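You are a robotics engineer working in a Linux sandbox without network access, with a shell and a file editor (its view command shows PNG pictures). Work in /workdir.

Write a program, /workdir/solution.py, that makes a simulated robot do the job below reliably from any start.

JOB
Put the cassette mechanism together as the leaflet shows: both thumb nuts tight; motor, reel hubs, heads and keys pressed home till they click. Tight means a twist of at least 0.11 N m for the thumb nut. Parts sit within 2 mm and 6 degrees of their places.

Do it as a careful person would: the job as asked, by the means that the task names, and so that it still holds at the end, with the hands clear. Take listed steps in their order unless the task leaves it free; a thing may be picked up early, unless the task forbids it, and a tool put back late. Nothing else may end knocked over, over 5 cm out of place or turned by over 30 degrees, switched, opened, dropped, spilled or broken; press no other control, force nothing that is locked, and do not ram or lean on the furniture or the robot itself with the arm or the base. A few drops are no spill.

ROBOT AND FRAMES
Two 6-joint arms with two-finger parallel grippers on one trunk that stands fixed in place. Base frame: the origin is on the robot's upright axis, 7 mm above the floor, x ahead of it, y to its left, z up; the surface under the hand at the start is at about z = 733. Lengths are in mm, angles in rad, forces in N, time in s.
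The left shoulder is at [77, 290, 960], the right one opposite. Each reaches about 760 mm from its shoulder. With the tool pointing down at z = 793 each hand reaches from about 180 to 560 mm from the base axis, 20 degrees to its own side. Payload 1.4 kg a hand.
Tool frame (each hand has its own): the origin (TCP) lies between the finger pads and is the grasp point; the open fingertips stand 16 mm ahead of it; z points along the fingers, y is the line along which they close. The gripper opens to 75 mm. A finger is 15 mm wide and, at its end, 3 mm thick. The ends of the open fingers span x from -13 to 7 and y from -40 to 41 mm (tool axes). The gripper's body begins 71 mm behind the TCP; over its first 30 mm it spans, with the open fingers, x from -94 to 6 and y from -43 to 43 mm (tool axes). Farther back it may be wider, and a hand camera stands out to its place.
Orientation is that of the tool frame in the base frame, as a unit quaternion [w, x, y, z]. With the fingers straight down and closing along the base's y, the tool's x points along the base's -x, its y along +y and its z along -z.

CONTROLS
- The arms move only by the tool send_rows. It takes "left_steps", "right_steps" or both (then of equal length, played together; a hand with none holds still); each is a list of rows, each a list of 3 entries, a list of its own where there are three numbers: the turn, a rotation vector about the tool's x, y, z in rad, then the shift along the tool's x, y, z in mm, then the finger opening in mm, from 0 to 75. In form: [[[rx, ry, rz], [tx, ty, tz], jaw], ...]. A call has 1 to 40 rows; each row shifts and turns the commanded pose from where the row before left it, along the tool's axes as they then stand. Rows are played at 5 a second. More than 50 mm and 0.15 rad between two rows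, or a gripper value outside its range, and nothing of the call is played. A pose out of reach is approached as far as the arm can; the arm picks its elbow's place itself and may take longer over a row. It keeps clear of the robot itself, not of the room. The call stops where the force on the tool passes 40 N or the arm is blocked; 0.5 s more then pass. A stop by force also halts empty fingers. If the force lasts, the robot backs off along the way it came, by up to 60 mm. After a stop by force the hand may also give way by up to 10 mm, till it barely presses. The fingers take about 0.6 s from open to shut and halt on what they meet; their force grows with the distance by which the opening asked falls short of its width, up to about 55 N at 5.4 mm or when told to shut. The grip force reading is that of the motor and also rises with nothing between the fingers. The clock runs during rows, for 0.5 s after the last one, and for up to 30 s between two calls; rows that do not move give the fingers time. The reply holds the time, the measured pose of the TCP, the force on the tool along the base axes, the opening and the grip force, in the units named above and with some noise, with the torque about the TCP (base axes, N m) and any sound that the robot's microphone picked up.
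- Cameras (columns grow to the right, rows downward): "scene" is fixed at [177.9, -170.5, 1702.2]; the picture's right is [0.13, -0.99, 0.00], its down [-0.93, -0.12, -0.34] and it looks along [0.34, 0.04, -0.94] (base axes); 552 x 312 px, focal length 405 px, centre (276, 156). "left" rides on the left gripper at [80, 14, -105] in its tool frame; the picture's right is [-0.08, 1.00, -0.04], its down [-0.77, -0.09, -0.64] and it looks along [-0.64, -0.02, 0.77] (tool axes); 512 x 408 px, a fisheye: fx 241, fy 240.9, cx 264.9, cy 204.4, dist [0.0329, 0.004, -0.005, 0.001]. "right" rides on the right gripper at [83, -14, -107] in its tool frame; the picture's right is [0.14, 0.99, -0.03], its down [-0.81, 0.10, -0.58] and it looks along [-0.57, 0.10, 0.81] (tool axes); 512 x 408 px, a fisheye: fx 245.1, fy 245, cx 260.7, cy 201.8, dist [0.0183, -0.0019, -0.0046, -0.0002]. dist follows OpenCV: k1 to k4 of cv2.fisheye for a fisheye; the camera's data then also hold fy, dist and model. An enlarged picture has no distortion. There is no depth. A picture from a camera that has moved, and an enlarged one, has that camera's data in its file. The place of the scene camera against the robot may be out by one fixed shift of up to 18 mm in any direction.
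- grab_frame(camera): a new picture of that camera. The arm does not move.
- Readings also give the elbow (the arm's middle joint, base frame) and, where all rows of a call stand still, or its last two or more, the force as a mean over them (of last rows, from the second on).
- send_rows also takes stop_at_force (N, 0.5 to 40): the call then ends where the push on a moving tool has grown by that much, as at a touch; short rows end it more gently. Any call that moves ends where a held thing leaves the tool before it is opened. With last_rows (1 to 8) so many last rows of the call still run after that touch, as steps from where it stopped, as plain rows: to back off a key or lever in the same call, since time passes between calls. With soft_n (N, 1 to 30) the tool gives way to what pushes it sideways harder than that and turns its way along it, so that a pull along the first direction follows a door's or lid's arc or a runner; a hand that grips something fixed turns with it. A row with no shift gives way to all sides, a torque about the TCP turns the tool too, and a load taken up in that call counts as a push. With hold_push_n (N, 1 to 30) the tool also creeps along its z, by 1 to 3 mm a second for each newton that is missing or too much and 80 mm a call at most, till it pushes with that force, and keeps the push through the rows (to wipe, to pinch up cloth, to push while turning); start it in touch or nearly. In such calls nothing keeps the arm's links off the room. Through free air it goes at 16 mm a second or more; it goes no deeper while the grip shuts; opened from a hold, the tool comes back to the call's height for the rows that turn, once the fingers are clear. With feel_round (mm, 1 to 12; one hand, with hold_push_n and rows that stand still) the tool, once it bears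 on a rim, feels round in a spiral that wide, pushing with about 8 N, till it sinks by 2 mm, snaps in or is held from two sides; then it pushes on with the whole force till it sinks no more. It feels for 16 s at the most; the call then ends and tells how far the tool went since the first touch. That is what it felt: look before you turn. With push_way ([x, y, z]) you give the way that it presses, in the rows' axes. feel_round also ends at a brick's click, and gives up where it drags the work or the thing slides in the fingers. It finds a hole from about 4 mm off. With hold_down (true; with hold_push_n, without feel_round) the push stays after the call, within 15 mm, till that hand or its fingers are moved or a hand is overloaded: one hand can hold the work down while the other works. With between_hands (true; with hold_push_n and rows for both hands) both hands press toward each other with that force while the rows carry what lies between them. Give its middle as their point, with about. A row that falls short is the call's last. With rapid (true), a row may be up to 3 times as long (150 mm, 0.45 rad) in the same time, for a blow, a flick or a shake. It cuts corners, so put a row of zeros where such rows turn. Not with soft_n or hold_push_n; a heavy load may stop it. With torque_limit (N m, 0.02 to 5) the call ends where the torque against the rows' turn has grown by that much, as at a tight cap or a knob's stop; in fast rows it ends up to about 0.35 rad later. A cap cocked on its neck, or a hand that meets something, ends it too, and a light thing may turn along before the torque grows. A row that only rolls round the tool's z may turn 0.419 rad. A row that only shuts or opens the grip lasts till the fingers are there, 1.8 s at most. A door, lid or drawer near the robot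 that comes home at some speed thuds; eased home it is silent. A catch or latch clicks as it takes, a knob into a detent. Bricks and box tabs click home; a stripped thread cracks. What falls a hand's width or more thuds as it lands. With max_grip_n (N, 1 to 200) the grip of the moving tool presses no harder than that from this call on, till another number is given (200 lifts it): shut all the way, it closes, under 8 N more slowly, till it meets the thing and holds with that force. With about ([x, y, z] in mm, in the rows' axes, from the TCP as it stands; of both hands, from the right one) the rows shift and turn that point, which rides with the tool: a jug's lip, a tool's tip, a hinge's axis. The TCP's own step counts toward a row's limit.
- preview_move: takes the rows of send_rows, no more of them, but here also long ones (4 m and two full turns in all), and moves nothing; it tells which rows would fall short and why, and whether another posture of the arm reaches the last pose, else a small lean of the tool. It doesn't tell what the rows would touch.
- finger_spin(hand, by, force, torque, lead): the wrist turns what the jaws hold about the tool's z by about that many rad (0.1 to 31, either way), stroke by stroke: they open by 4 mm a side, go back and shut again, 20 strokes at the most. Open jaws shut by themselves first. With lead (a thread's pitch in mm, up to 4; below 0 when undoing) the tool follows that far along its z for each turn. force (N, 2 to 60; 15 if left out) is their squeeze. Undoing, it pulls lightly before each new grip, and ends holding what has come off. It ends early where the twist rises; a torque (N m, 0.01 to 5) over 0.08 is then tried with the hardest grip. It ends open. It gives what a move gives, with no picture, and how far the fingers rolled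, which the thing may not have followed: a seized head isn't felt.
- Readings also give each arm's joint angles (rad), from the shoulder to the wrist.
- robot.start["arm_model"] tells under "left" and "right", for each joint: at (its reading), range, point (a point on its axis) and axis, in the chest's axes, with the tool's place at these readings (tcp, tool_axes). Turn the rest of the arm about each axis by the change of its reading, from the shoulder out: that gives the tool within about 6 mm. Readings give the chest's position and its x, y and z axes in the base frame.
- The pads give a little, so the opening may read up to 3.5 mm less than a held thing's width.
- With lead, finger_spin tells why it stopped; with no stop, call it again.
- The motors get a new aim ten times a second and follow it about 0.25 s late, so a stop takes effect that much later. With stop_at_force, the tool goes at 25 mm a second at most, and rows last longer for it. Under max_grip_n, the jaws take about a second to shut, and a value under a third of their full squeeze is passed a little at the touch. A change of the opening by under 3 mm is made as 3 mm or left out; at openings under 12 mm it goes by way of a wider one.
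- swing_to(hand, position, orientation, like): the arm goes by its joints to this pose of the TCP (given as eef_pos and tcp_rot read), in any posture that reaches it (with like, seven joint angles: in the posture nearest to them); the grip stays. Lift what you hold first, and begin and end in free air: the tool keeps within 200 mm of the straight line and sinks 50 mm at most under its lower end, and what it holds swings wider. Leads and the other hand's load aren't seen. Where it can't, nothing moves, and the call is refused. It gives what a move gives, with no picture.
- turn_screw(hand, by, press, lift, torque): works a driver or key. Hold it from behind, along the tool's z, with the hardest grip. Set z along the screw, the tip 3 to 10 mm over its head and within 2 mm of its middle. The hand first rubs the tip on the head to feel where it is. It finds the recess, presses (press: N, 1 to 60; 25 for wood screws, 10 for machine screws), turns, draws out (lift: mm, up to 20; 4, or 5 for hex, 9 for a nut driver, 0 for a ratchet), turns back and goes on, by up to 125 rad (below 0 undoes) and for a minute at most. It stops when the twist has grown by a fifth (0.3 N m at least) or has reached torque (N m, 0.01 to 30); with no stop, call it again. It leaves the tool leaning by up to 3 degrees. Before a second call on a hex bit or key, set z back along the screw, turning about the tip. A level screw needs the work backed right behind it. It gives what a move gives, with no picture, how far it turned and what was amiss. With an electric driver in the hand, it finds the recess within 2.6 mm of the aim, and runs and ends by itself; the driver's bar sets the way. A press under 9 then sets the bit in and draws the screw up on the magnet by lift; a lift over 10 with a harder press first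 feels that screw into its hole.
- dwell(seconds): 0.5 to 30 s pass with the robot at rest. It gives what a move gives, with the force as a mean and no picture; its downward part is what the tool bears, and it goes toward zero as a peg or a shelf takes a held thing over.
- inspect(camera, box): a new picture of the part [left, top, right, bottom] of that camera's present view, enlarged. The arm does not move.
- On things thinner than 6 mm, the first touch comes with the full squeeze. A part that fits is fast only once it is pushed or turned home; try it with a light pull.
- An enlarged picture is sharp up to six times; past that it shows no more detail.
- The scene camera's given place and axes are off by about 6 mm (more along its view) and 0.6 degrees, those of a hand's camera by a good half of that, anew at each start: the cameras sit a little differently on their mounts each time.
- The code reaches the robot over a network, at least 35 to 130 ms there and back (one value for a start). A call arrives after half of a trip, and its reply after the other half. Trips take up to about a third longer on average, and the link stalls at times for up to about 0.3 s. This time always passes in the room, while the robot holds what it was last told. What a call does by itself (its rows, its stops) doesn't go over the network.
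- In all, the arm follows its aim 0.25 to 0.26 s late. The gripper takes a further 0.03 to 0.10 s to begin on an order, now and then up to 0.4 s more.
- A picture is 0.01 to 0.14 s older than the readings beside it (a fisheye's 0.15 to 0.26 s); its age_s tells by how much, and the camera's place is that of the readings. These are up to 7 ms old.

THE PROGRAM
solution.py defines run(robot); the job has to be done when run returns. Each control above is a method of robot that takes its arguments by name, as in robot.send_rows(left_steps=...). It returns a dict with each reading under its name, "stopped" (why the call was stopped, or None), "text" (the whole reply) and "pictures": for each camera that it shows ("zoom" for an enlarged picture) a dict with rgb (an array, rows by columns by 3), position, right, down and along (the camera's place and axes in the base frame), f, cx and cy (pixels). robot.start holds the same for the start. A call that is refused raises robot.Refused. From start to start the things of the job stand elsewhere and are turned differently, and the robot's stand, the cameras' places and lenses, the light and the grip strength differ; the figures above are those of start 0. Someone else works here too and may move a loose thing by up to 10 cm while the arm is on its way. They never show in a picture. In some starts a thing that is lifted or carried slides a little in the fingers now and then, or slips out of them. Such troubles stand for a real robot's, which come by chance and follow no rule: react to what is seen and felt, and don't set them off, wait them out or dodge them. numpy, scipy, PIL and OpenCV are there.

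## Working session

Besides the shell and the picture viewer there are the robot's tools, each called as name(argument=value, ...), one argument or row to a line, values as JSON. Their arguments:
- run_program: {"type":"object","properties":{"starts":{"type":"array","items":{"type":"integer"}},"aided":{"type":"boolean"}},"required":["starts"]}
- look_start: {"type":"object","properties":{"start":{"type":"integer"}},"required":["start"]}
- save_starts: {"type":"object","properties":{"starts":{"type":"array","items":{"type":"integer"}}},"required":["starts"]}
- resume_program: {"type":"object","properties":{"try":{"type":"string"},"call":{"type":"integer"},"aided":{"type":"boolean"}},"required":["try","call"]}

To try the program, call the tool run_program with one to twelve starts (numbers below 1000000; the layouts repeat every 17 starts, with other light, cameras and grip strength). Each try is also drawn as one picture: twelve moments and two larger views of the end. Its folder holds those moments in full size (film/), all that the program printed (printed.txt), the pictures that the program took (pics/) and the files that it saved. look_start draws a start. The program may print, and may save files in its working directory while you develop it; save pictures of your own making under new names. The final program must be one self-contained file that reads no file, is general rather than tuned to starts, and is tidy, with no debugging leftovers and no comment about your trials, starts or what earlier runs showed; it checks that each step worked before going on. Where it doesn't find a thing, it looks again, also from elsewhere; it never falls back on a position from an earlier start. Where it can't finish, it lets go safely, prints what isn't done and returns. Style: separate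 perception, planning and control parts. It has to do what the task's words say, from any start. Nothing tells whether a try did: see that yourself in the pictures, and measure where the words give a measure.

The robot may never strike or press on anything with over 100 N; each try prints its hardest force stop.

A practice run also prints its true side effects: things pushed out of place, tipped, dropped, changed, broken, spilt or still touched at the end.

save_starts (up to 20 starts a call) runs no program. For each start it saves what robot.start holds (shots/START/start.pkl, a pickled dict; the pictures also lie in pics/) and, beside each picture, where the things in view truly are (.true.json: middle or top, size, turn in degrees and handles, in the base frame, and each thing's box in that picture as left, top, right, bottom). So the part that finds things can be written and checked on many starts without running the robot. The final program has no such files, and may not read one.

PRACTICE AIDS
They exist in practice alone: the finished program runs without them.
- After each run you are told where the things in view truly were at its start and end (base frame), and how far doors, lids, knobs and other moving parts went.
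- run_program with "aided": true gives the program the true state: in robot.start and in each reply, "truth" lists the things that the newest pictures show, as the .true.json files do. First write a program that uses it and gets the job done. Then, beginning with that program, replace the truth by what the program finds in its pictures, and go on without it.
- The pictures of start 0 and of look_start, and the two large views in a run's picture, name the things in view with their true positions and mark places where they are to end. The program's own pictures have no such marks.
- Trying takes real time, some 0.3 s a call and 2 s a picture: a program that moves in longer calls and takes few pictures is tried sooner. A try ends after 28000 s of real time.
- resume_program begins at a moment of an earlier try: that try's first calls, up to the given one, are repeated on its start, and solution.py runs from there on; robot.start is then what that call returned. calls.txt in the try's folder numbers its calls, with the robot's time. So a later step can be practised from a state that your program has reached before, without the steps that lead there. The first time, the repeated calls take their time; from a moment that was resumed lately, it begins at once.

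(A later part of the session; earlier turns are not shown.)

```bash
cd /workdir && cat src/s10*.py src/s15*.py src/s20*.py src/s30*.py
```

```text
import contextlib
import copy
import itertools
from collections import Counter, namedtuple

import cv2
import numpy as np
from scipy.optimize import least_squares
from scipy.spatial import cKDTree
from scipy.spatial.transform import Rotation

# =====================================================================================
# GEOMETRY
# =====================================================================================

EX, EY, EZ = np.eye(3)
DEG = np.pi / 180


def unit(v):
    v = np.asarray(v, float)
    return v / (np.linalg.norm(v, axis=-1, keepdims=True) + 1e-12)


def rot(vector):
    """Rotation matrix of a rotation vector."""
    return cv2.Rodrigues(np.asarray(vector, float))[0]


def rotvec(matrix):
    return Rotation.from_matrix(matrix[..., :3, :3]).as_rotvec()


def pose(rotation=None, position=(0, 0, 0)):
    out = np.eye(4)
    if rotation is not None:
        out[:3, :3] = rotation
    out[:3, 3] = position
    return out


def shift(x, y=None, z=None):
    return pose(None, x if y is None else (x, y, z))


def turn(vector, about=(0, 0, 0)):
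    """The motion that turns by a rotation vector about a point."""
    rotation = rot(vector)
    return pose(rotation, about - rotation @ np.asarray(about, float))


def inv(frame):
    return pose(frame[:3, :3].T, -frame[:3, :3].T @ frame[:3, 3])


def apply(frame, points):
    return np.asarray(points, float) @ frame[:3, :3].T + frame[:3, 3]


def nudge(frame, step):
    """The frame after a step [turn, shift] along its own axes."""
    return frame @ pose(rot(step[:3]), step[3:6])


def step_between(frame, other):
    """The step [turn, shift], along the axes of frame, that leads to other."""
    change = inv(frame) @ other
    return np.r_[rotvec(change), change[:3, 3]]


def angle_between(a, b):
    return np.arccos(np.clip(np.dot(unit(a), unit(b)), -1, 1))


def swing(a, b):
    """The shortest rotation vector that takes direction a to direction b."""
    axis = np.cross(a, b)
    if np.linalg.norm(axis) < 1e-9:
        axis = np.cross(a, EX if abs(unit(a)[0]) < 0.9 else EY)
    return unit(axis) * angle_between(a, b)


def wrap(angle):
    return (angle + np.pi) % (2 * np.pi) - np.pi


def heading(vector):
    return np.arctan2(vector[1], vector[0])


# =====================================================================================
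# KINEMATICS. Joints: azimuth, three pitches, wrist swing, roll; the same for both arms.
# =====================================================================================

SIDES = {"left": 1, "right": -1}
ARM_BASE = {hand: np.array([60.0, 300.0 * side, 960.0]) for hand, side in SIDES.items()}
JOINT_AXES = (2, 1, 1, 1, 0, 2)
LINKS = np.array([[20, 0, 0], [0, 0, 264], [-60, 0, 245], [0, 0, 73.8], [0, 0, 0], [44, 0, 166.5]])
JOINT_LOW = np.array([-1.9, -1.2, 0.42, -1.5, -1.45, -2.02])
JOINT_HIGH = np.array([1.9, 2.0, 2.95, 1.5, 1.45, 2.02])
TOOL_DOWN = np.diag([-1.0, 1.0, -1.0])


def link_frames(hand, joints):
    """The frames at the far ends of the six links (the last is the tool's), for any array of postures."""
    joints = np.asarray(joints, float)
    frame, frames = shift(ARM_BASE[hand]), []
    for k, axis in enumerate(JOINT_AXES):
        a, b = (axis + 1) % 3, (axis + 2) % 3
        step = np.tile(np.eye(4), joints.shape[:-1] + (1, 1))
        step[..., a, a] = step[..., b, b] = np.cos(joints[..., k])
        step[..., b, a] = np.sin(joints[..., k])
        step[..., a, b] = -step[..., b, a]
        step[..., :3, 3] = step[..., :3, :3] @ LINKS[k]
        frame = frame @ step
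        frames.append(frame)
    return frames


def forward(hand, joints):
    return link_frames(hand, joints)[-1]


def backward(hand, tools):
    """Joints for any array of tool frames; out of reach, the elbow comes out below its range."""
    rotation = tools[..., :3, :3]
    wrist = tools[..., :3, 3] - rotation @ LINKS[5] - ARM_BASE[hand]
    azimuth = np.arctan2(wrist[..., 1], wrist[..., 0])
    cos, sin = np.cos(azimuth)[..., None], np.sin(azimuth)[..., None]
    outward = cos * rotation[..., 0, :] + sin * rotation[..., 1, :]
    sideways = cos * rotation[..., 1, :] - sin * rotation[..., 0, :]
    pitch = np.arctan2(outward[..., 2], rotation[..., 2, 2]) % (2 * np.pi)
    out = np.hypot(wrist[..., 0], wrist[..., 1]) - LINKS[0, 0] - LINKS[3, 2] * np.sin(pitch)
    up = wrist[..., 2] - LINKS[3, 2] * np.cos(pitch)
    upper, lower = np.linalg.norm(LINKS[1:3], axis=1)
    stretch = (out ** 2 + up ** 2 - upper ** 2 - lower ** 2) / (2 * upper * lower)
    bend = np.arccos(np.clip(stretch, -1, 1))
    shoulder = np.arctan2(out, up) - np.arctan2(lower * np.sin(bend), upper + lower * np.cos(bend))
    elbow = bend - np.arctan2(LINKS[2, 0], LINKS[2, 2]) - np.maximum(stretch - 1, 0)
    return np.stack([azimuth, shoulder, elbow, pitch - shoulder - elbow,
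                     -np.arcsin(np.clip(sideways[..., 2], -1, 1)),
                     np.arctan2(sideways[..., 0], sideways[..., 1])], -1)


def jacobian(hand, joints, point):
    """The turn and shift (base axes) of a point that rides on the tool, for each joint's turn."""
    frames = link_frames(hand, joints)
    pivots = np.array([ARM_BASE[hand]] + [frame[:3, 3] for frame in frames[:5]])
    axes = np.array([frame[:3, axis] for frame, axis in zip(frames, JOINT_AXES)])
    return np.c_[axes, np.cross(axes, point - pivots)].T


def joint_room(joints):
    """How far (rad) the tightest joint is from the end of its range; below 0 beyond it."""
    return np.minimum(joints - JOINT_LOW, JOINT_HIGH - joints).min(-1)


# =====================================================================================
# SHAPES: things as unions of convex solids
# =====================================================================================

# Two rings of corners, joined by side faces. style: "sharp", "smooth" (side edges show only
# as an outline), "print" (a flat mark) or "hidden" (hides what is behind it, has no edges).
Solid = namedtuple("Solid", "low high colour style")


def circle(radius, sides=32, at=(0, 0), phase=0.0):
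    angles = phase + np.arange(sides) * 2 * np.pi / sides
    return np.c_[np.cos(angles), np.sin(angles)] * radius + at


def oblong(length, width, at=(0, 0), corner=0.0):
    signs = np.array([[1, 1], [-1, 1], [-1, -1], [1, -1]])
    middles = signs * (length / 2 - corner, width / 2 - corner) + at
    if not corner:
        return middles
    return np.vstack([circle(corner, 16, m, k * np.pi / 2)[:5] for k, m in enumerate(middles)])


def loft(outline, bottom, top, colour, upper=None, style="sharp"):
    upper = outline if upper is None else upper
    ones = np.ones(len(outline))
    return Solid(np.c_[outline, bottom * ones], np.c_[upper, top * ones], colour, style)


def drum(radius, bottom, top, colour, at=(0, 0), upper=None, sides=32):
    upper = radius if upper is None else upper
    return loft(circle(radius, sides, at), bottom, top, colour, circle(upper, sides, at), "smooth")


def mark(outline, height, colour):
    return loft(np.asarray(outline, float), height - 0.02, height + 0.02, colour, style="print")


def moved(solid, frame):
    return solid._replace(low=apply(frame, solid.low), high=apply(frame, solid.high))


def underside(outline, height, colour):
    return moved(mark(outline, -height, colour), turn(np.pi * EX))


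class Model:
    """A thing's solids, prepared for drawing, for tests of sight and for fitting its edges."""

    def __init__(self, solids, spacing=1.0):
        self.solids, self.scale = solids, 1.0  # the solids themselves stay at full size
        self.corners = np.vstack([np.vstack([s.low, s.high]) for s in solids])
        self.faces, owners, edges, base = [], [], [], 0
        for number, solid in enumerate(solids):
            n, first = len(solid.low), len(self.faces)
            low, high = base + np.arange(n), base + n + np.arange(n)
            for i in range(n):
                j = (i + 1) % n
                self.faces.append([low[i], low[j], high[j], high[i]])
                if solid.style == "print":
                    edges.append((high[i], high[j], first + n + 1, first + n + 1, 1, number))
                elif solid.style != "hidden":
                    edges.append((low[i], low[j], first + i, first + n, 1, number))
                    edges.append((high[i], high[j], first + i, first + n + 1, 1, number))
                    edges.append((low[j], high[j], first + i, first + j, solid.style == "sharp", number))
            self.faces += [list(low[::-1]), list(high)]
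            owners += [number] * (n + 2)
            base += 2 * n
        self.owner = np.array(owners)
        self.first_face = np.searchsorted(self.owner, np.arange(len(solids)))
        rings = [self.corners[face] for face in self.faces]
        self.face_middle = np.array([ring.mean(0) for ring in rings])
        self.normals = unit([np.cross(ring, np.roll(ring, -1, 0)).sum(0) for ring in rings])
        self.offsets = (self.normals * self.face_middle).sum(1)
        self.middle = (self.corners.min(0) + self.corners.max(0)) / 2
        self.radius = np.linalg.norm(self.corners - self.middle, axis=1).max()
        self._sample_edges(np.array(edges, int).reshape(-1, 6), spacing)

    def _sample_edges(self, edges, spacing):
        """Spread points along the edges; drop those buried in, or flush with, another solid."""
        lengths = np.linalg.norm(self.corners[edges[:, 1]] - self.corners[edges[:, 0]], axis=1)
        counts = np.maximum(1, np.round(lengths / spacing)).astype(int)
        share = np.concatenate([(np.arange(n) + 0.5) / n for n in counts] + [[]])
        lengths, edges = np.repeat(lengths / counts, counts), np.repeat(edges, counts, 0)
        start, end = self.corners[edges[:, 0]], self.corners[edges[:, 1]]
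        points = start + share[:, None] * (end - start)
        one, other = self.normals[edges[:, 2]], self.normals[edges[:, 3]]
        printed = edges[:, 2] == edges[:, 3]
        cosine = (one * other).sum(1, keepdims=True)
        over_one = self.contains(points + 0.06 * (one - unit(other - cosine * one)))
        over_other = self.contains(points + 0.06 * (other - unit(one - cosine * other)))
        beyond = self.contains(points + 0.06 * (one + other))
        keep = printed | ~(over_one | over_other) | ((over_one ^ over_other) & beyond)
        edges[over_one & ~printed, 2] = edges[over_one & ~printed, 3]
        edges[over_other & ~printed, 3] = edges[over_other & ~printed, 2]
        self.edges, self.share, self.lengths = edges[keep], share[keep], lengths[keep]
        self.points, self.tangents = points[keep], unit(end - start)[keep]

    def contains(self, points):
        outside = points @ self.normals.T > self.offsets
        inside = ~np.logical_or.reduceat(outside, self.first_face, axis=1)
        return inside[:, [s.style != "print" for s in self.solids]].any(1)

    def scaled(self, factor):
        twin = copy.copy(self)
        for name in ("scale", "corners", "face_middle", "offsets", "middle", "radius", "points", "lengths"):
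            setattr(twin, name, getattr(self, name) * factor)
        return twin

    def keeping(self, chosen):
        """The model with only these of its edge points."""
        twin = copy.copy(self)
        for name in ("edges", "share", "lengths", "points", "tangents"):
            setattr(twin, name, getattr(self, name)[chosen])
        return twin

    def hides(self, eye, points, margin=0.0):
        """Which points the solids, grown by margin, hide from the eye (all in the model's frame)."""
        rays = (points - eye).astype(np.float32)
        rate = rays @ self.normals.T.astype(np.float32)
        room = (self.offsets + margin - self.normals @ eye).astype(np.float32)
        rate[rate == 0] = 1e-9
        crossing = room / rate
        enter = np.maximum.reduceat(np.where(rate < 0, crossing, 0), self.first_face, axis=1)
        leave = np.minimum.reduceat(np.where(rate > 0, crossing, 1), self.first_face, axis=1)
        return (enter < leave).any(1)

    def visible_edges(self, eye, most=None):
        """Numbers of the edge points that an eye (in the model's frame) sees."""
        facing = self.normals @ eye > self.offsets
        one, other = facing[self.edges[:, 2]], facing[self.edges[:, 3]]
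        chosen = np.flatnonzero((one != other) | (one & (self.edges[:, 4] == 1)))
        if most and len(chosen) > most:
            chosen = chosen[np.argsort(chosen * 0.6180339887 % 1)[:most]]
        return chosen[~self.hides(eye, self.points[chosen], -0.04)]


# =====================================================================================
# THE THINGS OF THE JOB, at full size. Chassis axes: x right, y to the back, z up, from the
# plate's top between the reel spindles. A part's origin is the middle of the face it sits on.
# =====================================================================================

SPINDLES = [(-21.25, 0), (21.25, 0)]
POSTS = [(-56, 8), (50, 16)]
CAM_PIN, IDLER_PIN, FLYWHEEL_PIN, ROLLER_PIN = (-42.05, -26.5), (48.3, -9.9), (80.05, -30.45), (30, -52)
MOTOR_RING = (91.75, 19.8)
HEAD_SLOTS = [(-30, -52), (0, -52)]
KEY_STEMS = [(-46 + 28 * k, -86) for k in range(4)]
CHASSIS_MIDDLE, CHASSIS_SIZE = np.array([19.9, -28.8, 0]), np.array([192, 140.5])
BOARD_MIDDLE, BOARD_SIZE = np.array([19.5, -57.5]), np.array([715, 301])
BOARD_TOP, TABLE_TOP, TABLE_FRONT = -8, -17, -258
LEAFLET_SIZE, LEAFLET_LEAN = np.array([420, 303]), 60 * DEG
NUT_PITCH = 0.8
DRAWN_KEYS = [(121 + 13.45 * k, 18.5) for k in range(4)]


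def pin(at, bottom, top, radius=2.0, colour="steel"):
    return [drum(radius, bottom, top - 1.6, colour, at, sides=16),
            drum(radius, top - 1.6, top, colour, at, radius - 1, sides=16)]


def blade(at, bottom, top, colour):
    return [loft(oblong(7.9, 2.8, at), bottom, top - 1.5, colour),
            loft(oblong(7.9, 2.8, at), top - 1.5, top, colour, oblong(7.4, 1.4, at))]


def chassis_solids():
    solids = [loft(oblong(*CHASSIS_SIZE, CHASSIS_MIDDLE[:2]), -5.4, -0.5, "black"),
              loft(oblong(84.2, 19.3, (0, -52.5), 2.4), 0, 8.1, "steel", style="smooth"),
              drum(17.6, 0, 7, "black", MOTOR_RING, sides=48), mark(circle(15.4, 48, MOTOR_RING), 7, "black")]
    solids += [mark(oblong(8.4, 3.2, at), 8.1, "black") for at in HEAD_SLOTS]
    for at in KEY_STEMS:
        solids += [loft(oblong(14, 14, at), 0, 3, "steel")] + blade(at, 3, 11.45, "steel")
    for at in SPINDLES:
        solids += pin(at, 0, 27.3)
    for at in (CAM_PIN, IDLER_PIN, FLYWHEEL_PIN):
        solids += pin(at, 0, 13.6)
    for at in POSTS:
        solids += [loft(circle(4.55, 6, at, np.pi / 6), 0, 14.75, "brass")] + pin(at, 14.75, 25.9, 2.35, "brass")
    return solids + pin(ROLLER_PIN, 8.1, 20.3)


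def board_solids():
    solids = [loft(oblong(*BOARD_SIZE, BOARD_MIDDLE), TABLE_TOP, BOARD_TOP, "green"),
              loft(oblong(90, 30, (-214.5, -146)), BOARD_TOP, 2, "wood")]
    for signs in itertools.product((1, -1), repeat=2):
        for size, at in (((16.3, 8.5), (85.85, 74.55)), ((8.5, 16.3), (100.26, 60.05))):
            solids.append(loft(oblong(*size, CHASSIS_MIDDLE[:2] + np.multiply(at, signs)), BOARD_TOP, -1.9, "wood"))
    for at in ((184.6, -30), (244.2, -30)):
        solids += [loft(oblong(16.3, 16.3, at, 2.4), BOARD_TOP, -1, "wood", style="smooth")]
    for at in ((-299, 27), (-227, 28), (-150, 28), (-289, -48), (-224, -48)):
        solids += pin(at, BOARD_TOP, -2.5, 1.8)
    return solids


def leaflet_solids():
    """The sheet and its drawings of the chassis. Axes: x right from the middle of its foot, y up the sheet."""
    drawing = np.array([[-183, 250.3], [-199.1, 207.4], [-121, 189.3], [-106.9, 235.7]])
    drawings = [drawing + (101.75 * k, 0) for k in range(4)] + [drawing + (203.2, -170.3)]
    sheet = oblong(*LEAFLET_SIZE, (0, LEAFLET_SIZE[1] / 2))
    return [mark(shape, 0, "black") for shape in [sheet, *drawings]] + top_view_solids()[:1]


def top_view_solids():
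    """The leaflet's last drawing, which shows the keys from above."""
    return [mark(oblong(92.7, 66.8, (152.65, 46.1)), 0, "black")] + [mark(oblong(10.7, 9.7, at), 0, "white") for at in DRAWN_KEYS]


def toothed(count, root, tip, bottom, top, colour):
    tooth = loft(np.array([[tip, -0.5], [tip, 0.5], [root - 0.3, 1], [root - 0.3, -1]]), bottom, top, colour)
    return [drum(root, bottom, top, colour, sides=2 * count)] + [
        moved(tooth, turn(2 * np.pi * k / count * EZ)) for k in range(count)]


def boss(bottom, colour):
    return [drum(5.5, bottom, 13.1, colour), mark(circle(2.2, 24), 13.1, "hole"), underside(circle(3.1, 24), 0, "hole")]


def gear_solids(count, colour, plain):
    radius = count / 2
    disc = [drum(radius + 0.55, 0, 3.5, colour)] if plain else toothed(count, radius + 0.1, radius + 1, 0, 3.5, colour)
    return disc + boss(3.5, colour)


def flywheel_solids():
    return [drum(27, 0, 6, "steel", sides=64)] + boss(6, "steel")


def deck_solids():
    holes = [circle(4.44, 24, at) for at in SPINDLES] + [circle(2.9, 24, at) for at in POSTS]
    return [loft(oblong(130, 58, (-3, -5), 4), 0, 2, "steel", style="smooth"),
            loft(oblong(25.6, 4.8, (0, 21.5)), 2, 10, "steel"),
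            mark(oblong(14, 20, (0, -1)), 2, "orange")] + [mark(hole, 2, "hole") for hole in holes]


def nut_solids(plain):
    knurl = [drum(9.6, 3.2, 12, "brass")] if plain else toothed(20, 9.1, 10, 3.2, 12, "brass")
    return knurl + [drum(5, 0, 3.2, "brass"), mark(circle(2.74, 24), 12, "hole"), underside(circle(3.4, 24), 0, "hole")]


def motor_solids():
    return [drum(15, 0, 22.2, "can", sides=48), drum(15, 22.2, 23.4, "can", upper=14, sides=48),
            mark(circle(13, 48), 23.4, "orange"), drum(4.5, 23.4, 25.8, "brass", upper=3.25),
            drum(3.25, 25.8, 28.4, "brass", upper=4.55)]


def hub_solids(plain):
    spline = loft(oblong(10.95, 1.87), 2, 11, "black", style="smooth")
    splines = [] if plain else [moved(spline, turn(k * np.pi / 3 * EZ)) for k in range(3)]
    return [drum(8.5, 0, 2, "black"), drum(5.1 if plain else 4.63, 2, 11, "black"), drum(4.63, 11, 12.8, "black"),
            drum(4.63, 12.8, 15, "black", upper=3), underside(circle(2.2, 24), 0, "hole")] + splines


def roller_solids():
    rings = [(circle(3.72, 24), "brass"), (circle(2.88, 24), "hole")]
    return [drum(7, 0, 11, "black")] + [f(ring, z, colour) for ring, colour in rings for f, z in ((mark, 11), (underside, 0))]


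def head_solids(width, gap, colour):
    face = np.array([[-2, -6], [2, -6], [2, 3], [1, 5.3], [0, 6.05], [-1, 5.3], [-2, 3]]) * (width / 4, 1)
    return [loft(face, 0, 12, colour), mark(oblong(gap, 4.05, (0, 3.35)), 12, "black"),
            loft(oblong(8, 3.05), -5.08, 0, "brass"), loft(oblong(6.2, 1.2), -6, -5.08, "brass", oblong(8, 3.05))]


def arrow(back, tip, width):
    return [[tip, 0], [back, width / 2], [back, -width / 2]]


def key_solids(colour, signs, ink="white"):
    return [loft(oblong(22, 20, corner=1.5), 0, 9, colour, style="smooth"), loft(oblong(22, 20), 9, 12.8, colour),
            loft(oblong(22, 20), 12.8, 14, colour, oblong(19.6, 17.6))] + [mark(sign, 14, ink) for sign in signs]


# The fingers close along an axis of the part, on opposite faces of a box (a flat one for a drum).
# flange: the radius to which the part widens under the box; within it, they have to stay above the box's foot.
Grip = namedtuple("Grip", "axis middle size flange", defaults=[0])


class Kind:
    """A sort of part. repeats: how often its looks repeat in one turn (0: always). stands: the
    directions, in its own axes, that may point down when it is set down; rests: others that may when it
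    has fallen; lean: by how many degrees it may be let go askew and still fall onto the face meant."""

    def __init__(self, name, scale, solids, grips, repeats=0, plain=None, stands=(-EZ,), rests=(), lean=23):
        self.name, self.repeats, self.lean = name, repeats, lean
        self.round, self.colour = repeats not in (1, 2), solids[0].colour
        self.model = Model(solids, 0.6).scaled(scale)
        self.plain = Model(plain, 0.6).scaled(scale) if plain else self.model
        self.large = self.model.radius > 40
        self.grips = [g._replace(middle=np.multiply(g.middle, scale), size=np.multiply(g.size, scale)) for g in grips]
        self.stands, self.rests = unit(stands), unit([*stands, *rests])
        count = 24 if self.round else repeats
        self.twins = np.array([turn(2 * np.pi * k / count * EZ) for k in range(count)])

    def resting(self, down, yaw, ground):
        """Its frame when it lies that way up, with its middle over a point of the ground."""
        frame = pose(rot(yaw * EZ) @ rot(swing(down, -EZ)), ground) @ shift(-self.model.middle)
        return shift(0, 0, ground[2] - self.foot(frame)) @ frame

    def foot(self, frame):
        return apply(frame, self.plain.corners)[:, 2].min()


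def catalogue(scale):
    def ends(width, height):
        return Grip(2, (0, 0, height / 2), (width, width, height))

    def gear(name, count, colour):
        grips = [Grip(1, (0, 0, 9), (0, 11, 8), count / 2 + 1), Grip(1, (0, 0, 1.7), (0, count + 1.4, 3.4))]
        return Kind(name, scale, gear_solids(count, colour, False), grips, count, gear_solids(count, colour, True),
                    rests=[EZ, (9.5, 0, count / 2 - 4.8)], lean=50)

    def head(name, width, *looks):
        grips = [Grip(0, (0, -1.5, 6), (width, 9, 12)), Grip(1, (0, 0, 6), (0, 12, 12)), Grip(2, (0, 0, 3), (6, 1, 18))]
        return Kind(name, scale, head_solids(width, *looks), grips, 1, stands=[EX, -EX, -EY], rests=[EZ, EY])

    def key(name, repeats, *looks):
        grips = [Grip(0, (0, 0, 6.4), (22, 17, 12.8)), Grip(1, (0, 0, 6.4), (19, 20, 12.8))]
        return Kind(name, scale, key_solids(*looks), grips, repeats, stands=[-EZ, EX, -EX, EY, -EY], rests=[EZ])

    kinds = [
        gear("reel gear", 34, "white"), gear("idler gear", 18, "blue"), gear("cam gear", 28, "yellow"),
        Kind("motor", scale, motor_solids(), [Grip(1, (0, 0, 15), (0, 30, 14))], rests=[EX], lean=30),
        Kind("flywheel", scale, flywheel_solids(),
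             [Grip(1, (0, 0, 9.5), (0, 11, 7), 27), Grip(1, (0, 0, 3), (0, 54, 6))], rests=[EZ, (7, 0, 21.5)], lean=50),
        Kind("deck plate", scale, deck_solids(), [Grip(k, (0, 21.5, 6), (25.6, 4.8, 8), 70) for k in (0, 1)], 1, lean=0),
        Kind("thumb nut", scale, nut_solids(False), [Grip(1, (0, 0, 7.6), (0, 19.3, 8.8)), ends(7, 12)], 20, nut_solids(True),
             stands=[-EZ, EX], rests=[EZ]),
        Kind("reel hub", scale, hub_solids(False),
             [Grip(1, (0, 0, 7.9), (0, 10.3, 9.4), 8.5), Grip(1, (0, 0, 1), (0, 17, 2)), ends(4.5, 15)], 6,
             hub_solids(True), stands=[-EZ, (10.7, 0, 3.1)], lean=38),
        head("erase head", 10.15, 9.4, "maroon"), head("play head", 15, 3.1, "steel"),
        Kind("pinch roller", scale, roller_solids(), [Grip(1, (0, 0, 5.5), (0, 14, 11)), ends(10, 11)],
             stands=[-EZ, EX], lean=30),
        key("record key", 2, "red", [circle(4.03, 24)]), key("play key", 1, "green", [arrow(-3.68, 4.59, 9.28)]),
        key("wind key", 1, "steel", [arrow(-6.05, 0, 8.15), arrow(0, 6.05, 8.15)]),
        key("stop key", 2, "white", [oblong(7, 7)], "black")]
    return {kind.name: kind for kind in kinds}


# Where a part goes. depth: how far it has to go from where it first meets the seat; slack: how far off
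# it may be there and still be guided in; hold: "loose", "click" or "thread".
Seat = namedtuple("Seat", "kind place depth slack hold")


def seats(key_order, scale):
    """The places of all parts, in the leaflet's order."""
    rows = [("reel gear", at, 0, 27.3, 1.9, "loose") for at in SPINDLES]
    rows += [("idler gear", IDLER_PIN, 0, 13.6, 1.9, "loose"), ("cam gear", CAM_PIN, 0, 13.6, 1.9, "loose"),
             ("motor", MOTOR_RING, 0, 7, 1.2, "click"), ("flywheel", FLYWHEEL_PIN, 0, 13.6, 1.9, "loose"),
             ("deck plate", (0, 0), 14.75, 25.9, 1.5, "loose")]
    rows += [("thumb nut", at, 16.75, 25.9, 1.9, "thread") for at in POSTS]
    rows += [("reel hub", at, 17, 27.3, 1.5, "click") for at in SPINDLES]
    rows += [(name, at, 8.1, 14.1, 1.2, "click") for name, at in zip(("erase head", "play head"), HEAD_SLOTS)]
    rows += [("pinch roller", ROLLER_PIN, 8.1, 20.3, 1.9, "loose")]
    rows += [(name, at, 3.75, 11.45, 1.4, "click") for name, at in zip(key_order, KEY_STEMS)][::-1]
    return [Seat(name, np.r_[at, foot] * scale, (entry - foot) * scale, slack, hold)
            for name, at, foot, entry, slack, hold in rows]


# A finger's sections in the tool's frame: z, x of the back edge, and y of the inner and outer faces.
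FINGER = np.array([[15.2, -7.2, -0.08, 3.0], [-11.3, -29.1, 0.72, 7.73], [-38.8, -54.7, 2.6, 19.24]])
FINGER_FRONT = 6.5


def finger_model(opening):
    solids = []
    for side in (1, -1):
        rings = [(np.array([[FINGER_FRONT, inner], [FINGER_FRONT, outer - 0.6], [FINGER_FRONT - 0.6, outer],
                            [back, outer], [back, inner]]) + (0, opening / 2))[::side] * (1, side)
                 for _, back, inner, outer in FINGER]
        solids += [loft(rings[k + 1], FINGER[k + 1, 0], FINGER[k, 0], "black", rings[k], "smooth") for k in (0, 1)]
    model = Model(solids, 0.7)
    return model.keeping((np.abs(model.tangents[:, 2]) > 0.1) | (model.points[:, 2] > 14))


def palm_model(opening):
    """What else of a gripper its camera can't see through: the fingers' roots and the body."""
    roots = [loft(oblong(102, 27, (-44, side * (opening / 2 + 15.5))), -58, -38, "black",
                  oblong(62, 18, (-24, side * (opening / 2 + 11))), "hidden") for side in (1, -1)]
    return Model(roots + [loft(oblong(100, 110, (-44, 0)), -101, -58, "black", style="hidden")])


class Part:
    """One part, where it was last seen. seat: what it has been put on or in, or None while it is loose;
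    fast: whether it has clicked or is tight."""

    def __init__(self, kind, frame, likeness):
        self.kind, self.frame, self.likeness = kind, frame, likeness
        self.seat, self.fast = None, False

    def doubt(self):
        self.likeness = 0.5

    @property
    def sure(self):
        return self.likeness > 0.57

    @property
    def middle(self):
        return apply(self.frame, self.kind.model.middle)


class Bench:
    """What is known of the work: the board with the chassis, the leaflet and the parts."""

    def __init__(self, frame, scale, leaflet=None):
        self.frame, self.scale, self.leaflet = frame, scale, leaflet
        self.chassis = Model(chassis_solids(), 1.2).scaled(scale)
        self.board = Model(board_solids(), 3).scaled(scale)
        self.board_top, self.table_top = frame[2, 3] + scale * np.array([BOARD_TOP, TABLE_TOP])
        self.kinds = catalogue(scale)
        self.parts = []
        self.mishaps = []  # the hand, and the tool's frame, wherever something went wrong

    def slide(self, seen, share):
        """Take the board, with all on it, to have slid a share of the way to where the chassis was seen."""
        step = step_between(self.frame, seen) * (0, 0, share, share, share, 0)
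        motion = nudge(self.frame, step) @ inv(self.frame)
        for part in self.parts:
            if self.beyond_board(part.middle) < 0:
                part.frame = motion @ part.frame
        self.frame = motion @ self.frame

    def beyond_board(self, points):
        """How far the points lie outside the board's outline (below 0: inside)."""
        local = apply(inv(self.frame), points)[..., :2] - BOARD_MIDDLE * self.scale
        return (np.abs(local) - BOARD_SIZE * self.scale / 2).max(-1)

    def on_table(self, points):
        return apply(inv(self.frame), points)[..., 1] > TABLE_FRONT * self.scale

    def on_chassis(self, points):
        return (np.abs(apply(inv(self.frame), points) / self.scale - CHASSIS_MIDDLE)[..., :2] < CHASSIS_SIZE / 2).all(-1)

    def floors(self, point, radius):
        """The heights of the broad surfaces that lie within radius of a point."""
        middle = apply(inv(self.frame), point)[:2]
        ring = np.vstack([circle(share * radius, 8, middle) for share in (0.2, 1)]) / self.scale
        tops = np.full(len(ring), float(TABLE_TOP))
        for solid in self.board.solids[:2] + self.chassis.solids[:1]:
            tops[((ring > solid.high.min(0)[:2]) & (ring < solid.high.max(0)[:2])).all(1)] = solid.high[0, 2]
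        return self.frame[2, 3] + self.scale * np.unique(tops)

    def floating(self, kind, frame, eye):
        """How much nearer than it is a resting part seems to an eye, going by the floor under it."""
        middle = apply(frame, kind.model.middle)
        height = min(kind.foot(frame) - self.floors(middle, kind.model.radius), key=abs)
        slope, spread = unit(eye - middle)[2], 0.01 * np.linalg.norm(eye - middle)
        return height * slope / (slope ** 2 + (0.5 / spread) ** 2) if abs(height) < 2 + 1.5 * spread else 0.0

    def things(self, without=None, sure=False):
        """Model and frame of everything on the bench, but for one part or the chassis."""
        return [(model, self.frame) for model in (self.board, self.chassis) if model is not without] + [
            (part.kind.plain, part.frame) for part in self.parts if part is not without and part.sure >= sure]
```

```bash
cd /workdir && cat src/s40*.py src/s55*.py
```

```text
# =====================================================================================
# PERCEPTION: fitting models to pictures
# =====================================================================================

Fit = namedtuple("Fit", "frame support count error information scale")


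class View:
    """An undistorted picture, with the camera's frame (x right, y down, z along)."""

    def __init__(self, picture, frame):
        self.rgb = picture["rgb"]
        self.focal = picture["f"]
        self.centre = np.array([picture["cx"], picture["cy"]]) - 0.5
        self.size = np.array(self.rgb.shape[1::-1])
        self.frame = frame
        self.screens = []  # (model, frame, margin) of what may stand before the thing looked at
        self._slopes = {}

    @property
    def eye(self):
        return self.frame[:3, 3]

    def project(self, points):
        local = (np.asarray(points, float) - self.eye) @ self.frame[:3, :3]
        return local[..., :2] / np.maximum(local[..., 2:], 1e-3) * self.focal + self.centre

    def rays(self, pixels):
        flat = (np.asarray(pixels, float) - self.centre) / self.focal
        return np.concatenate([flat, np.ones_like(flat[..., :1])], -1) @ self.frame[:3, :3].T

    def on_level(self, pixels, height):
        rays = self.rays(pixels)
        return self.eye + rays * (height - self.eye[2]) / np.minimum(rays[..., 2:], -1e-3)

    def farther(self, frame, distance):
        return shift(distance * unit(frame[:3, 3] - self.eye)) @ frame

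    def shows(self, pixels, border=3):
        return ((pixels > border) & (pixels < self.size - 1 - border)).all(-1)

    def shows_well(self, points):
        """Which points are seen from near and from above, well inside the picture and clear of the fingers."""
        rays, pixels = points - self.eye, self.project(points)
        column, row = np.clip(pixels, 0, self.size - 1).astype(int).T
        return ((np.linalg.norm(rays, axis=1) < 400) & (unit(rays)[:, 2] < -0.5) & self.shows(pixels, 28)
                & (grown(self.covered(self.screens), 14)[row, column] == 0))

    def pixels_per_mm(self, point):
        return self.focal / max((point - self.eye) @ self.frame[:3, 2], 1.0)

    def among(self, things, point, radius):
        """The same view, screened by those solids of the things that may hide something near a point."""
        twin = copy.copy(self)
        twin.screens = list(self.screens)
        spot, reach = self.project(point), radius * self.pixels_per_mm(point)
        for model, frame in things:
            near = [solid._replace(style="hidden") for solid, hull in zip(model.solids, self.hulls(model, frame))
                    if solid.style != "print" and cv2.pointPolygonTest(hull, tuple(spot), True) > -1.3 * reach]
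            if near:
                twin.screens.append((Model(near).scaled(model.scale), frame, 0.0))
        return twin

    def hulls(self, model, frame):
        """The outlines of a model's solids in the picture."""
        pixels = np.clip(self.project(apply(frame, model.corners)), -1e5, 1e5).round().astype(np.int32)
        return [cv2.convexHull(own) for own in np.split(pixels, np.cumsum([2 * len(s.low) for s in model.solids])[:-1])]

    def covered(self, things):
        """A mask of the pixels that the things cover."""
        mask = np.zeros(self.rgb.shape[:2], np.uint8)
        for model, frame, *_ in things:
            for hull in self.hulls(model, frame):
                cv2.fillConvexPoly(mask, hull, 1)
        return mask

    def dotted(self, pixels):
        """A mask with a dot at each of these pixels."""
        mask = np.zeros(self.rgb.shape[:2], np.uint8)
        mask[tuple(pixels.round().astype(int).T[::-1])] = 1
        return mask

    def screened(self, points):
        hidden = np.zeros(len(points), bool)
        sight = unit(points - self.eye)
        for model, frame, margin in self.screens:
            middle = apply(frame, model.middle) - self.eye
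            near = ~hidden & (middle @ middle - (sight @ middle) ** 2 < (model.radius + margin) ** 2)
            if near.any():
                back = inv(frame)
                hidden[near] = model.hides(apply(back, self.eye), apply(back, points[near]), margin)
        return hidden

    def slopes(self, blur):
        """Colour gradients along x and y, with dark tones stretched, and their noise level."""
        if blur not in self._slopes:
            tones = cv2.GaussianBlur(18 * np.sqrt(self.rgb.astype(np.float32) + 12), (0, 0), blur)
            across = cv2.Sobel(tones, cv2.CV_32F, 1, 0, scale=blur / 8)
            down = cv2.Sobel(tones, cv2.CV_32F, 0, 1, scale=blur / 8)
            noise = np.median(np.linalg.norm(across[::5, ::5], axis=2))
            self._slopes[blur] = across, down, max(noise, 0.25)
        return self._slopes[blur]

    def edge_profiles(self, pixels, normals, steps, blur):
        """Strength, in noise levels, of edges that run square to the normals, at steps along them."""
        across, down, noise = self.slopes(blur)
        at = (pixels[:, None] + normals[:, None] * steps[:, None]).astype(np.float32)
        gx, gy = (cv2.remap(g, at[..., 0], at[..., 1], cv2.INTER_LINEAR) for g in (across, down))
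        nx, ny = normals.astype(np.float32).T[:, :, None, None]
        square = ((gx * nx + gy * ny) ** 2).sum(2)
        askew = ((gy * nx - gx * ny) ** 2).sum(2)
        return np.sqrt(square) * (square / (square + askew + 1e-9)) ** 2 / noise


def grown(mask, radius):
    return cv2.dilate(mask, cv2.getStructuringElement(cv2.MORPH_ELLIPSE, (2 * round(radius) + 1,) * 2))


def outline(view, model, frame, most=None):
    """Visible edge points of a model: their numbers, pixels, picture normals and lengths (px)."""
    chosen = model.visible_edges(apply(inv(frame), view.eye), most)
    points = apply(frame, model.points[chosen])
    pixels = view.project(points)
    keep = view.shows(pixels)
    keep[keep] = ~view.screened(points[keep])
    chosen, points, pixels = chosen[keep], points[keep], pixels[keep]
    run = (view.project(points + 0.01 * model.tangents[chosen] @ frame[:3, :3].T) - pixels) * 100
    return chosen, pixels, unit(run)[:, ::-1] * (1, -1), np.linalg.norm(run, axis=1) * model.lengths[chosen]


def nearest_edges(view, pixels, normals, reach):
    """Offset along each normal to the likeliest edge within reach, and the belief in it (0..1)."""
    blur = 0.9 if reach < 7 else 1.6
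    steps = np.linspace(-reach - 1, reach + 1, 2 * int(min(reach + 4, 30)) + 1)
    profile = view.edge_profiles(pixels, normals, steps, blur)
    before, here, after = profile[:, :-2], profile[:, 1:-1], profile[:, 2:]
    belief = here ** 2 / (here ** 2 + 16) * ((here >= before) & (here > after) & (here > 2))
    best = (belief * here ** 0.15 * np.exp(-1.5 * (steps[1:-1] / reach) ** 2)).argmax(1)
    pick = np.arange(len(pixels)), best
    bend = np.minimum(before[pick] - 2 * here[pick] + after[pick], -1e-6)
    return steps[best + 1] + 0.5 * (before[pick] - after[pick]) / bend * (steps[1] - steps[0]), belief[pick]


def stiffness(turns, shifts, frame=np.eye(4)):
    """Information matrix of a guessed frame that is good to so many rad and mm along the axes it is given in."""
    change = np.kron(np.eye(2), frame[:3, :3])
    return change.T / np.r_[np.broadcast_to(turns, 3), np.broadcast_to(shifts, 3)] ** 2 @ change


def edge_equations(view, model, frame, reach, most):
    """For each edge point: how a step [turn, shift, growth] moves it, its offset, belief and weight."""
    chosen, pixels, normals, lengths = outline(view, model, frame, most)
    if len(chosen) < 3:
        return np.zeros((0, 7)), np.zeros(0), np.zeros(0), np.zeros(0)
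    offsets, belief = nearest_edges(view, pixels, normals, reach)
    relative = inv(view.frame) @ frame
    own = model.points[chosen]
    local = apply(relative, own)
    pull = np.c_[normals, -(normals * local[:, :2]).sum(1) / local[:, 2]] * (view.focal / local[:, 2:])
    pull = pull @ relative[:3, :3]
    rows = np.c_[np.cross(own, pull), pull, (own * pull).sum(1)]
    return rows, np.where(belief > 0, offsets, 0), belief, np.minimum(lengths / 4, 1)


def fit(views, model, frame, prior, reaches=(8, 5, 3, 2, 2), anchor=None, most=700, resize=False):
    """Pull a model's edges onto those of the views; prior ties the pose to the anchor."""
    anchor = frame if anchor is None else anchor
    tie = np.zeros((7, 7))
    tie[:6, :6], tie[6, 6] = prior, 1e2 if resize else 1e14
    scale, result = 1.0, Fit(frame, 0.0, 0, 9.0, prior, 1.0)
    for reach in reaches:
        sized = model.scaled(scale) if resize else model
        rows, offsets, belief, size = (np.concatenate(column) for column in zip(
            *[edge_equations(view, sized, frame, reach, most) for view in views]))
        if len(rows) < 12:
            return result._replace(support=0.0)
        back = np.r_[step_between(frame, anchor), 0]
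        step = np.zeros(7)
        for width in np.array([0.8, 0.5, 0.3, 0.25]) * reach:
            weight = belief * size / (1 + ((offsets - rows @ step) / width) ** 2) ** 2 / (0.4 * reach) ** 2
            information = (rows.T * weight) @ rows + tie
            step = np.linalg.solve(information, (rows.T * weight) @ offsets + tie @ back)
        frame, scale = nudge(frame, step), scale * (1 + step[6])
        left = offsets - rows @ step
        agree = belief * size * np.exp(-0.5 * (left / 1.2) ** 2)
        result = Fit(frame, agree.sum() / size.sum(), agree.sum(),
                     np.sqrt((agree * left ** 2).sum() / (agree.sum() + 1e-9)), information[:6, :6], scale)
    return result


class EdgeMap:
    """Coarse maps of edges by direction around a point, for trying many poses quickly.
    Poses are shifted on their level, or else across the view."""

    DIRECTIONS, SIZE = 12, 192

    def __init__(self, view, point, cell, level=True):
        self.view, self.level = view, level
        self.pitch = max(1.0, cell * view.pixels_per_mm(point))
        self.corner = view.project(point) - self.pitch * self.SIZE / 2
        across, down, noise = view.slopes(0.9 if self.pitch < 2.5 else 1.6)
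        xx, xy, yy = (across * across).sum(2), (across * down).sum(2), (down * down).sum(2)
        strength = (xx + yy) / (xx + yy + 30 * noise ** 2)
        grow = np.ones((int(self.pitch * 1.5) | 1,) * 2, np.uint8)
        grid = np.c_[np.eye(2) * self.pitch, self.corner]
        maps = []
        for angle in np.arange(self.DIRECTIONS) * np.pi / self.DIRECTIONS:
            c, s = float(np.cos(angle)), float(np.sin(angle))
            share = (c * c * xx + 2 * c * s * xy + s * s * yy) / (xx + yy + 1e-6)
            coarse = cv2.warpAffine(cv2.dilate(strength * cv2.pow(share, 6), grow), grid, (self.SIZE,) * 2,
                                    flags=cv2.WARP_INVERSE_MAP | cv2.INTER_LINEAR)
            maps.append(cv2.GaussianBlur(coarse, (0, 0), 0.8))
        self.maps = np.array(maps)
        self.maps -= 0.5 * self.maps.mean(0)

    def place(self, model, frame, span):
        """The best shift of a model by up to span cells: (score, shifted frame)."""
        _, pixels, normals, lengths = outline(self.view, model, frame, 260)
        cells = np.round((pixels - self.corner) / self.pitch).astype(int) - span
        usable = ((cells >= 0) & (cells < self.SIZE - 2 * span)).all(1)
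        if usable.sum() < 15:
            return -1.0, frame
        direction = np.round(heading(normals.T) / np.pi * self.DIRECTIONS).astype(int) % self.DIRECTIONS
        windows = np.lib.stride_tricks.sliding_window_view(self.maps, (2 * span + 1,) * 2, (1, 2))
        in_sight = len(pixels) / len(model.visible_edges(apply(inv(frame), self.view.eye), 260))
        weights = (min(1, 2 * in_sight) * lengths[usable] / lengths.sum()).astype(np.float32)
        scores = np.tensordot(weights, windows[direction[usable], cells[usable, 1], cells[usable, 0]], 1)
        row, column = np.unravel_index(scores.argmax(), scores.shape)
        middle = apply(frame, model.middle)
        aim = self.view.project(middle) + self.pitch * np.array([column - span, row - span])
        ray, normal = self.view.rays(aim), EZ if self.level else middle - self.view.eye
        target = self.view.eye + ray * ((middle - self.view.eye) @ normal) / (ray @ normal)
        return scores.max(), shift(target - middle) @ frame

    def best(self, model, frames, span, count):
        placed = sorted((self.place(model, frame, span) for frame in frames), key=lambda p: -p[0])
        return placed[:count]


# =====================================================================================
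# PERCEPTION: finding the parts
# =====================================================================================


def fit_part(views, kind, frame, prior, anchor=None, off=1.2):
    """Fit a part from a frame that is about off mm wrong: first its plain shape, then its teeth."""
    anchor = frame if anchor is None else anchor
    reach = max(4, off * max(view.pixels_per_mm(frame[:3, 3]) for view in views))
    frame = fit(views, kind.plain, frame, prior, np.geomspace(reach, 3.5, 4), anchor, 350).frame
    if kind.plain is not kind.model:
        phases = [turn(2 * np.pi * k / 4 / kind.repeats * EZ) for k in range(4)]
        frame = max((fit(views, kind.model, frame @ phase, prior, (reach / 2 + 1, 3), anchor @ phase, 350)
                     for phase in phases), key=lambda result: result.support).frame
    if kind.large:  # the plate's upper and lower edges are easily mistaken for each other
        frame = max((fit(views, kind.model, views[0].farther(frame, depth), prior, (4, 3, 2), anchor, 350)
                     for depth in (-3, -1.5, 0, 1.5, 3)), key=lambda result: result.support).frame
    if kind.round:
        anchor = anchor @ turn(step_between(anchor, frame)[2] * EZ)
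    return fit(views, kind.model, frame, prior, (3, 2, 2), anchor)


def untwisted(kind, result, frame):
    """The fit of a round part, turned about its axis to head like an earlier frame."""
    if kind.round:
        result = result._replace(frame=pose(rot(swing(frame[:3, 2], result.frame[:3, 2])) @ frame[:3, :3], result.frame[:3, 3]))
    return result


def refind_lying(view, kind, frame):
    """Fit a part that should lie about as it was seen before."""
    edges = EdgeMap(view, apply(frame, kind.model.middle), max(0.6, kind.model.radius / 50))
    prior = stiffness((0.04, 0.04, 0.2), (6, 6, 3), frame)
    guesses = [shift(0, 0, rise) @ frame for rise in (-8, -4, 0, 4)]
    return untwisted(kind, max((fit_part([view], kind, guess, prior, frame) for _, guess in edges.best(kind.plain, guesses, 22, 2)),
                               key=lambda result: result.support), frame)


def refind_held(view, kind, frame, tool):
    """Fit a part in the fingers, between whose pads it may have slid or turned."""
    prior = stiffness((0.05, 0.1, 0.05), (2, 0.7, 2), inv(tool) @ frame)
    results = [fit_part([view], kind, frame, prior)]
    if results[0].support < 0.7:
        edges = EdgeMap(view, apply(frame, kind.model.middle), max(0.6, kind.model.radius / 50), level=False)
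        guesses = [view.farther(turn(degrees * DEG * tool[:3, 1], apply(tool, (0, 0, 12))) @ frame, depth)
                   for degrees in range(-24, 25, 6) for depth in (-5, 0, 5)]
        results += [fit_part([view], kind, guess, prior, frame) for _, guess in edges.best(kind.plain, guesses, 16, 3)]
    return untwisted(kind, max(results, key=lambda result: result.support), frame)


def aside(kind, off):
    """How far the holes or pegs of a part, whose frame is so far off its place, are beside what they go with."""
    span = 55 if kind.large else 0 if kind.round else 4
    ends = np.array([span * EX, -span * EX])
    return np.linalg.norm((apply(off, ends) - ends)[:, :2], axis=1).max()


def standing(view, kind, frame, place, leeway):
    """How far a part seen in a frame stands proud of its place; None if it is aside by over the leeway, or askew."""
    off, sight = inv(place) @ frame, apply(inv(place), view.eye)
    if aside(kind, off) > leeway or angle_between(off[:3, 2], EZ) > 10 * DEG:
        return None
    return off[2, 3] - sight[2] * (off[:2, 3] @ sight[:2]) / (sight[:2] @ sight[:2] + 0.1 * sight[2] ** 2)


# What the parts' colours may look like: least and most of log(red / green), log(blue / green), log(brightness).
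COLOURS = {"white": ((-0.2, -0.4, 4.5), (0.25, 0.2, 6)), "steel": ((-0.25, -0.5, 3.8), (0.25, 0.2, 6)),
           "black": ((-0.3, -0.6, 2), (0.3, 0.2, 4.6)), "yellow": ((-0.05, -4, 3.8), (0.5, -0.5, 6)),
           "brass": ((-0.1, -4, 3.3), (0.55, -0.3, 6)), "blue": ((-3, 0.1, 3), (0, 1.5, 6)),
           "red": ((0.45, -2, 3), (4, 0.4, 6)), "green": ((-3, -1.5, 3), (-0.25, 0, 6)),
           "maroon": ((0.22, -1.5, 3), (1.3, 0.1, 5.1)), "can": ((-0.2, -3, 3.8), (1.3, 0.1, 6)),
           "orange": ((0.25, -4, 3.8), (1.4, -0.3, 6))}
LEEWAY = {"motor": 0.15, "reel hub": 0.1}  # for what mirrors, or has faint edges


def hues(pixels):
    red, green, blue = np.log(pixels + 10.0).T
    return np.stack([red - green, blue - green, (red + green + blue) / 3], -1)


def colour_misfit(view, kind, frame):
    """How far the colour seen where the part would be lies outside what it may be."""
    pixels = view.rgb[view.covered([(kind.plain, frame)]) > view.covered(view.screens[:1])][::3]
    if len(pixels) < 8:
        return 1.0
    if kind.colour == "steel":  # its darker faces mirror the board
        pixels = pixels[pixels[:, 0] >= np.median(pixels[:, 0])]
    seen = hues(np.median(pixels, 0))
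    return np.linalg.norm(seen - np.clip(seen, *COLOURS[kind.colour]))


def colour_near(view, kind, spot):
    """Whether the kind's colour, or that of the large plate's label, shows at all around a spot."""
    around = np.stack(np.meshgrid(*[np.arange(-16, 17.0)] * 2), -1) * view.pixels_per_mm(spot) + view.project(spot)
    seen = hues(cv2.remap(view.rgb, around.astype(np.float32), None, cv2.INTER_LINEAR).reshape(-1, 3))
    return (np.abs(seen - np.clip(seen, *COLOURS["orange" if kind.large else kind.colour])).max(1) < 0.05).sum() > 15


def fixture_mask(view, bench, width):
    """The edges of the board and the chassis in a view."""
    return grown(view.dotted(np.vstack([outline(view, model, bench.frame)[1] for model in (bench.board, bench.chassis)])), width)


def unexplained_spots(view, bench):
    """Points where the picture shows something compact that isn't known for sure yet, the plainest first."""
    across, down, noise = view.slopes(0.9)
    xx, xy, yy = (across * across).sum(2), (across * down).sum(2), (down * down).sum(2)
    known = view.screens + [(part.kind.plain, part.frame) for part in bench.parts if part.sure] + [
        (Model(leaflet_solids()[:1], 99).scaled(bench.leaflet.scale), bench.leaflet.frame),
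        (Model(bench.board.solids[2:], 99).scaled(bench.scale), bench.frame)]
    ignored = view.covered(known) | fixture_mask(view, bench, 0) | (view.rgb.max(2) < 8)
    weight = (1 - grown(ignored, 4)) / (xx + yy + 60 * noise ** 2)
    xx, xy, yy = (cv2.GaussianBlur(term * weight, (0, 0), 8) for term in (xx, xy, yy))
    roundness = (xx + yy) / 2 - np.hypot((xx - yy) / 2, xy)
    peaks = np.argwhere((roundness > 0.05) & (roundness == cv2.dilate(roundness, np.ones((21, 21), np.uint8))))
    peaks = peaks[np.argsort(-roundness[tuple(peaks.T)])]
    return view.on_level(peaks[:, ::-1], bench.board_top + 3)


def guesses_at(bench, kind, eye, spot, unusual):
    """Frames in which a part may lie on the line of sight to a spot: the usual ways, or all others."""
    usual = len(kind.stands) if "head" in kind.name else 1
    floors = bench.floors(spot, kind.model.radius + 8)
    slope = unit([bench.beyond_board(spot + axis) - bench.beyond_board(spot) for axis in np.eye(3)])
    lies = [(down, floor, 0) for down in (kind.rests[usual:] if unusual else kind.rests[:usual]) for floor in floors]
    if unusual and len(floors) > 1:
        lies += [(down, floors[0], degrees) for down in kind.rests[:usual]
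                 for degrees in np.array([13, 26, 39]) * min(1, 22 / kind.model.radius)]
    frames = []
    for down, floor, degrees in lies:
        lean, rest = turn(degrees * DEG * np.cross(EZ, slope)), kind.resting(down, 0, np.zeros(3))
        for yaw in [0] if kind.round and abs(down[2]) > 0.99 else np.arange(0, 360, 5 if kind.large else 15):
            frame = lean @ turn(yaw * DEG * EZ) @ rest
            middle = apply(frame, kind.model.middle)
            height = floor + middle[2] - kind.foot(frame)
            frames.append(shift(eye + (spot - eye) * (height - eye[2]) / (spot[2] - eye[2]) - middle) @ frame)
    return frames


def likeness(view, fixtures, kind, frame):
    """How well a part there accounts for a view (0..1): it is in sight, it has the right colour, its
    edges are in the picture, and the picture has no others there. Edges on the fixtures' mask count less."""
    chosen, pixels, normals, lengths = outline(view, kind.model, frame)
    grain = view.pixels_per_mm(frame[:3, 3])
    region = grown(view.covered([(kind.plain, frame)]), 2 + 3 * grain) > grown(view.covered(view.screens[:1]), 3)
    if len(chosen) < 20 or not region.any():
        return 0.0
    in_sight = len(chosen) / len(kind.model.visible_edges(apply(inv(frame), view.eye)))
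    offsets, belief = nearest_edges(view, pixels, normals, 2)
    lengths *= 1 - 0.7 * fixtures[tuple(pixels.round().astype(int).T[::-1])]
    found = lengths * belief * np.exp(-0.5 * (offsets / 1.2) ** 2) / lengths.sum()
    support = min(found.sum(), 4 * np.linalg.eigvalsh((normals.T * found) @ normals)[0])

    across, down = (slope[region] for slope in view.slopes(0.9)[:2])
    power = (across ** 2 + down ** 2).sum(1)
    strong = power > 0.04 * np.percentile(power, 98)
    distance, nearest = cKDTree(pixels).query(np.argwhere(region)[strong, ::-1], 3)
    square = ((across[strong, None] * normals[nearest, :1] + down[strong, None] * normals[nearest, 1:]) ** 2).sum(2)
    matched = np.clip((3.2 + 0.15 * grain - distance) / 1.5, 0, 1) * np.clip((square / power[strong, None] - 0.5) / 0.3, 0, 1)
    accounted = np.average(matched.max(1), weights=(power * (1 - 0.85 * fixtures[region]))[strong])
    return support * accounted * min(1, in_sight / 0.8) - colour_misfit(view, kind, frame) + LEEWAY.get(kind.name, 0)


def recognise(view, bench, spot, kinds):
    """The part of one of these kinds that the view most likely shows at a spot, or None."""
    view = view.among(bench.things(sure=True), spot, 45)
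    fixtures = fixture_mask(view, bench, 2 + 2 * view.pixels_per_mm(spot))
    kinds = [kind for kind in kinds if colour_near(view, kind, spot)]
    maps, best = {}, Part(None, None, 0.42)
    for unusual in (False, True):
        guesses = []
        for kind in kinds:
            cell = 2.2 if kind.large else 1.0
            edges = maps[cell] = maps.get(cell) or EdgeMap(view, spot, cell)
            span = int((min(0.9 * kind.model.radius, 24) + 5) / cell)
            guesses += [(score - colour_misfit(view, kind, frame), kind, frame)
                        for score, frame in edges.best(kind.plain, guesses_at(bench, kind, view.eye, spot, unusual), span, 4)]
        for _, kind, frame in sorted(guesses, key=lambda guess: -guess[0])[:7]:
            tilt = 0.15 if unusual else 0.03
            frame = fit_part([view], kind, frame, stiffness((tilt, tilt, 0.2), (6, 6, 2), frame), off=2.5 * cell).frame
            part = Part(kind, frame, likeness(view, fixtures, kind, frame) - 0.08 * (frame[2, 2] < -0.7))
            best = max(best, part, key=lambda part: part.likeness)
        if best.likeness > 0.7:
            break
    if best.kind:
        best.frame = view.farther(best.frame, bench.floating(best.kind, best.frame, view.eye))
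    return best if best.kind else None
```

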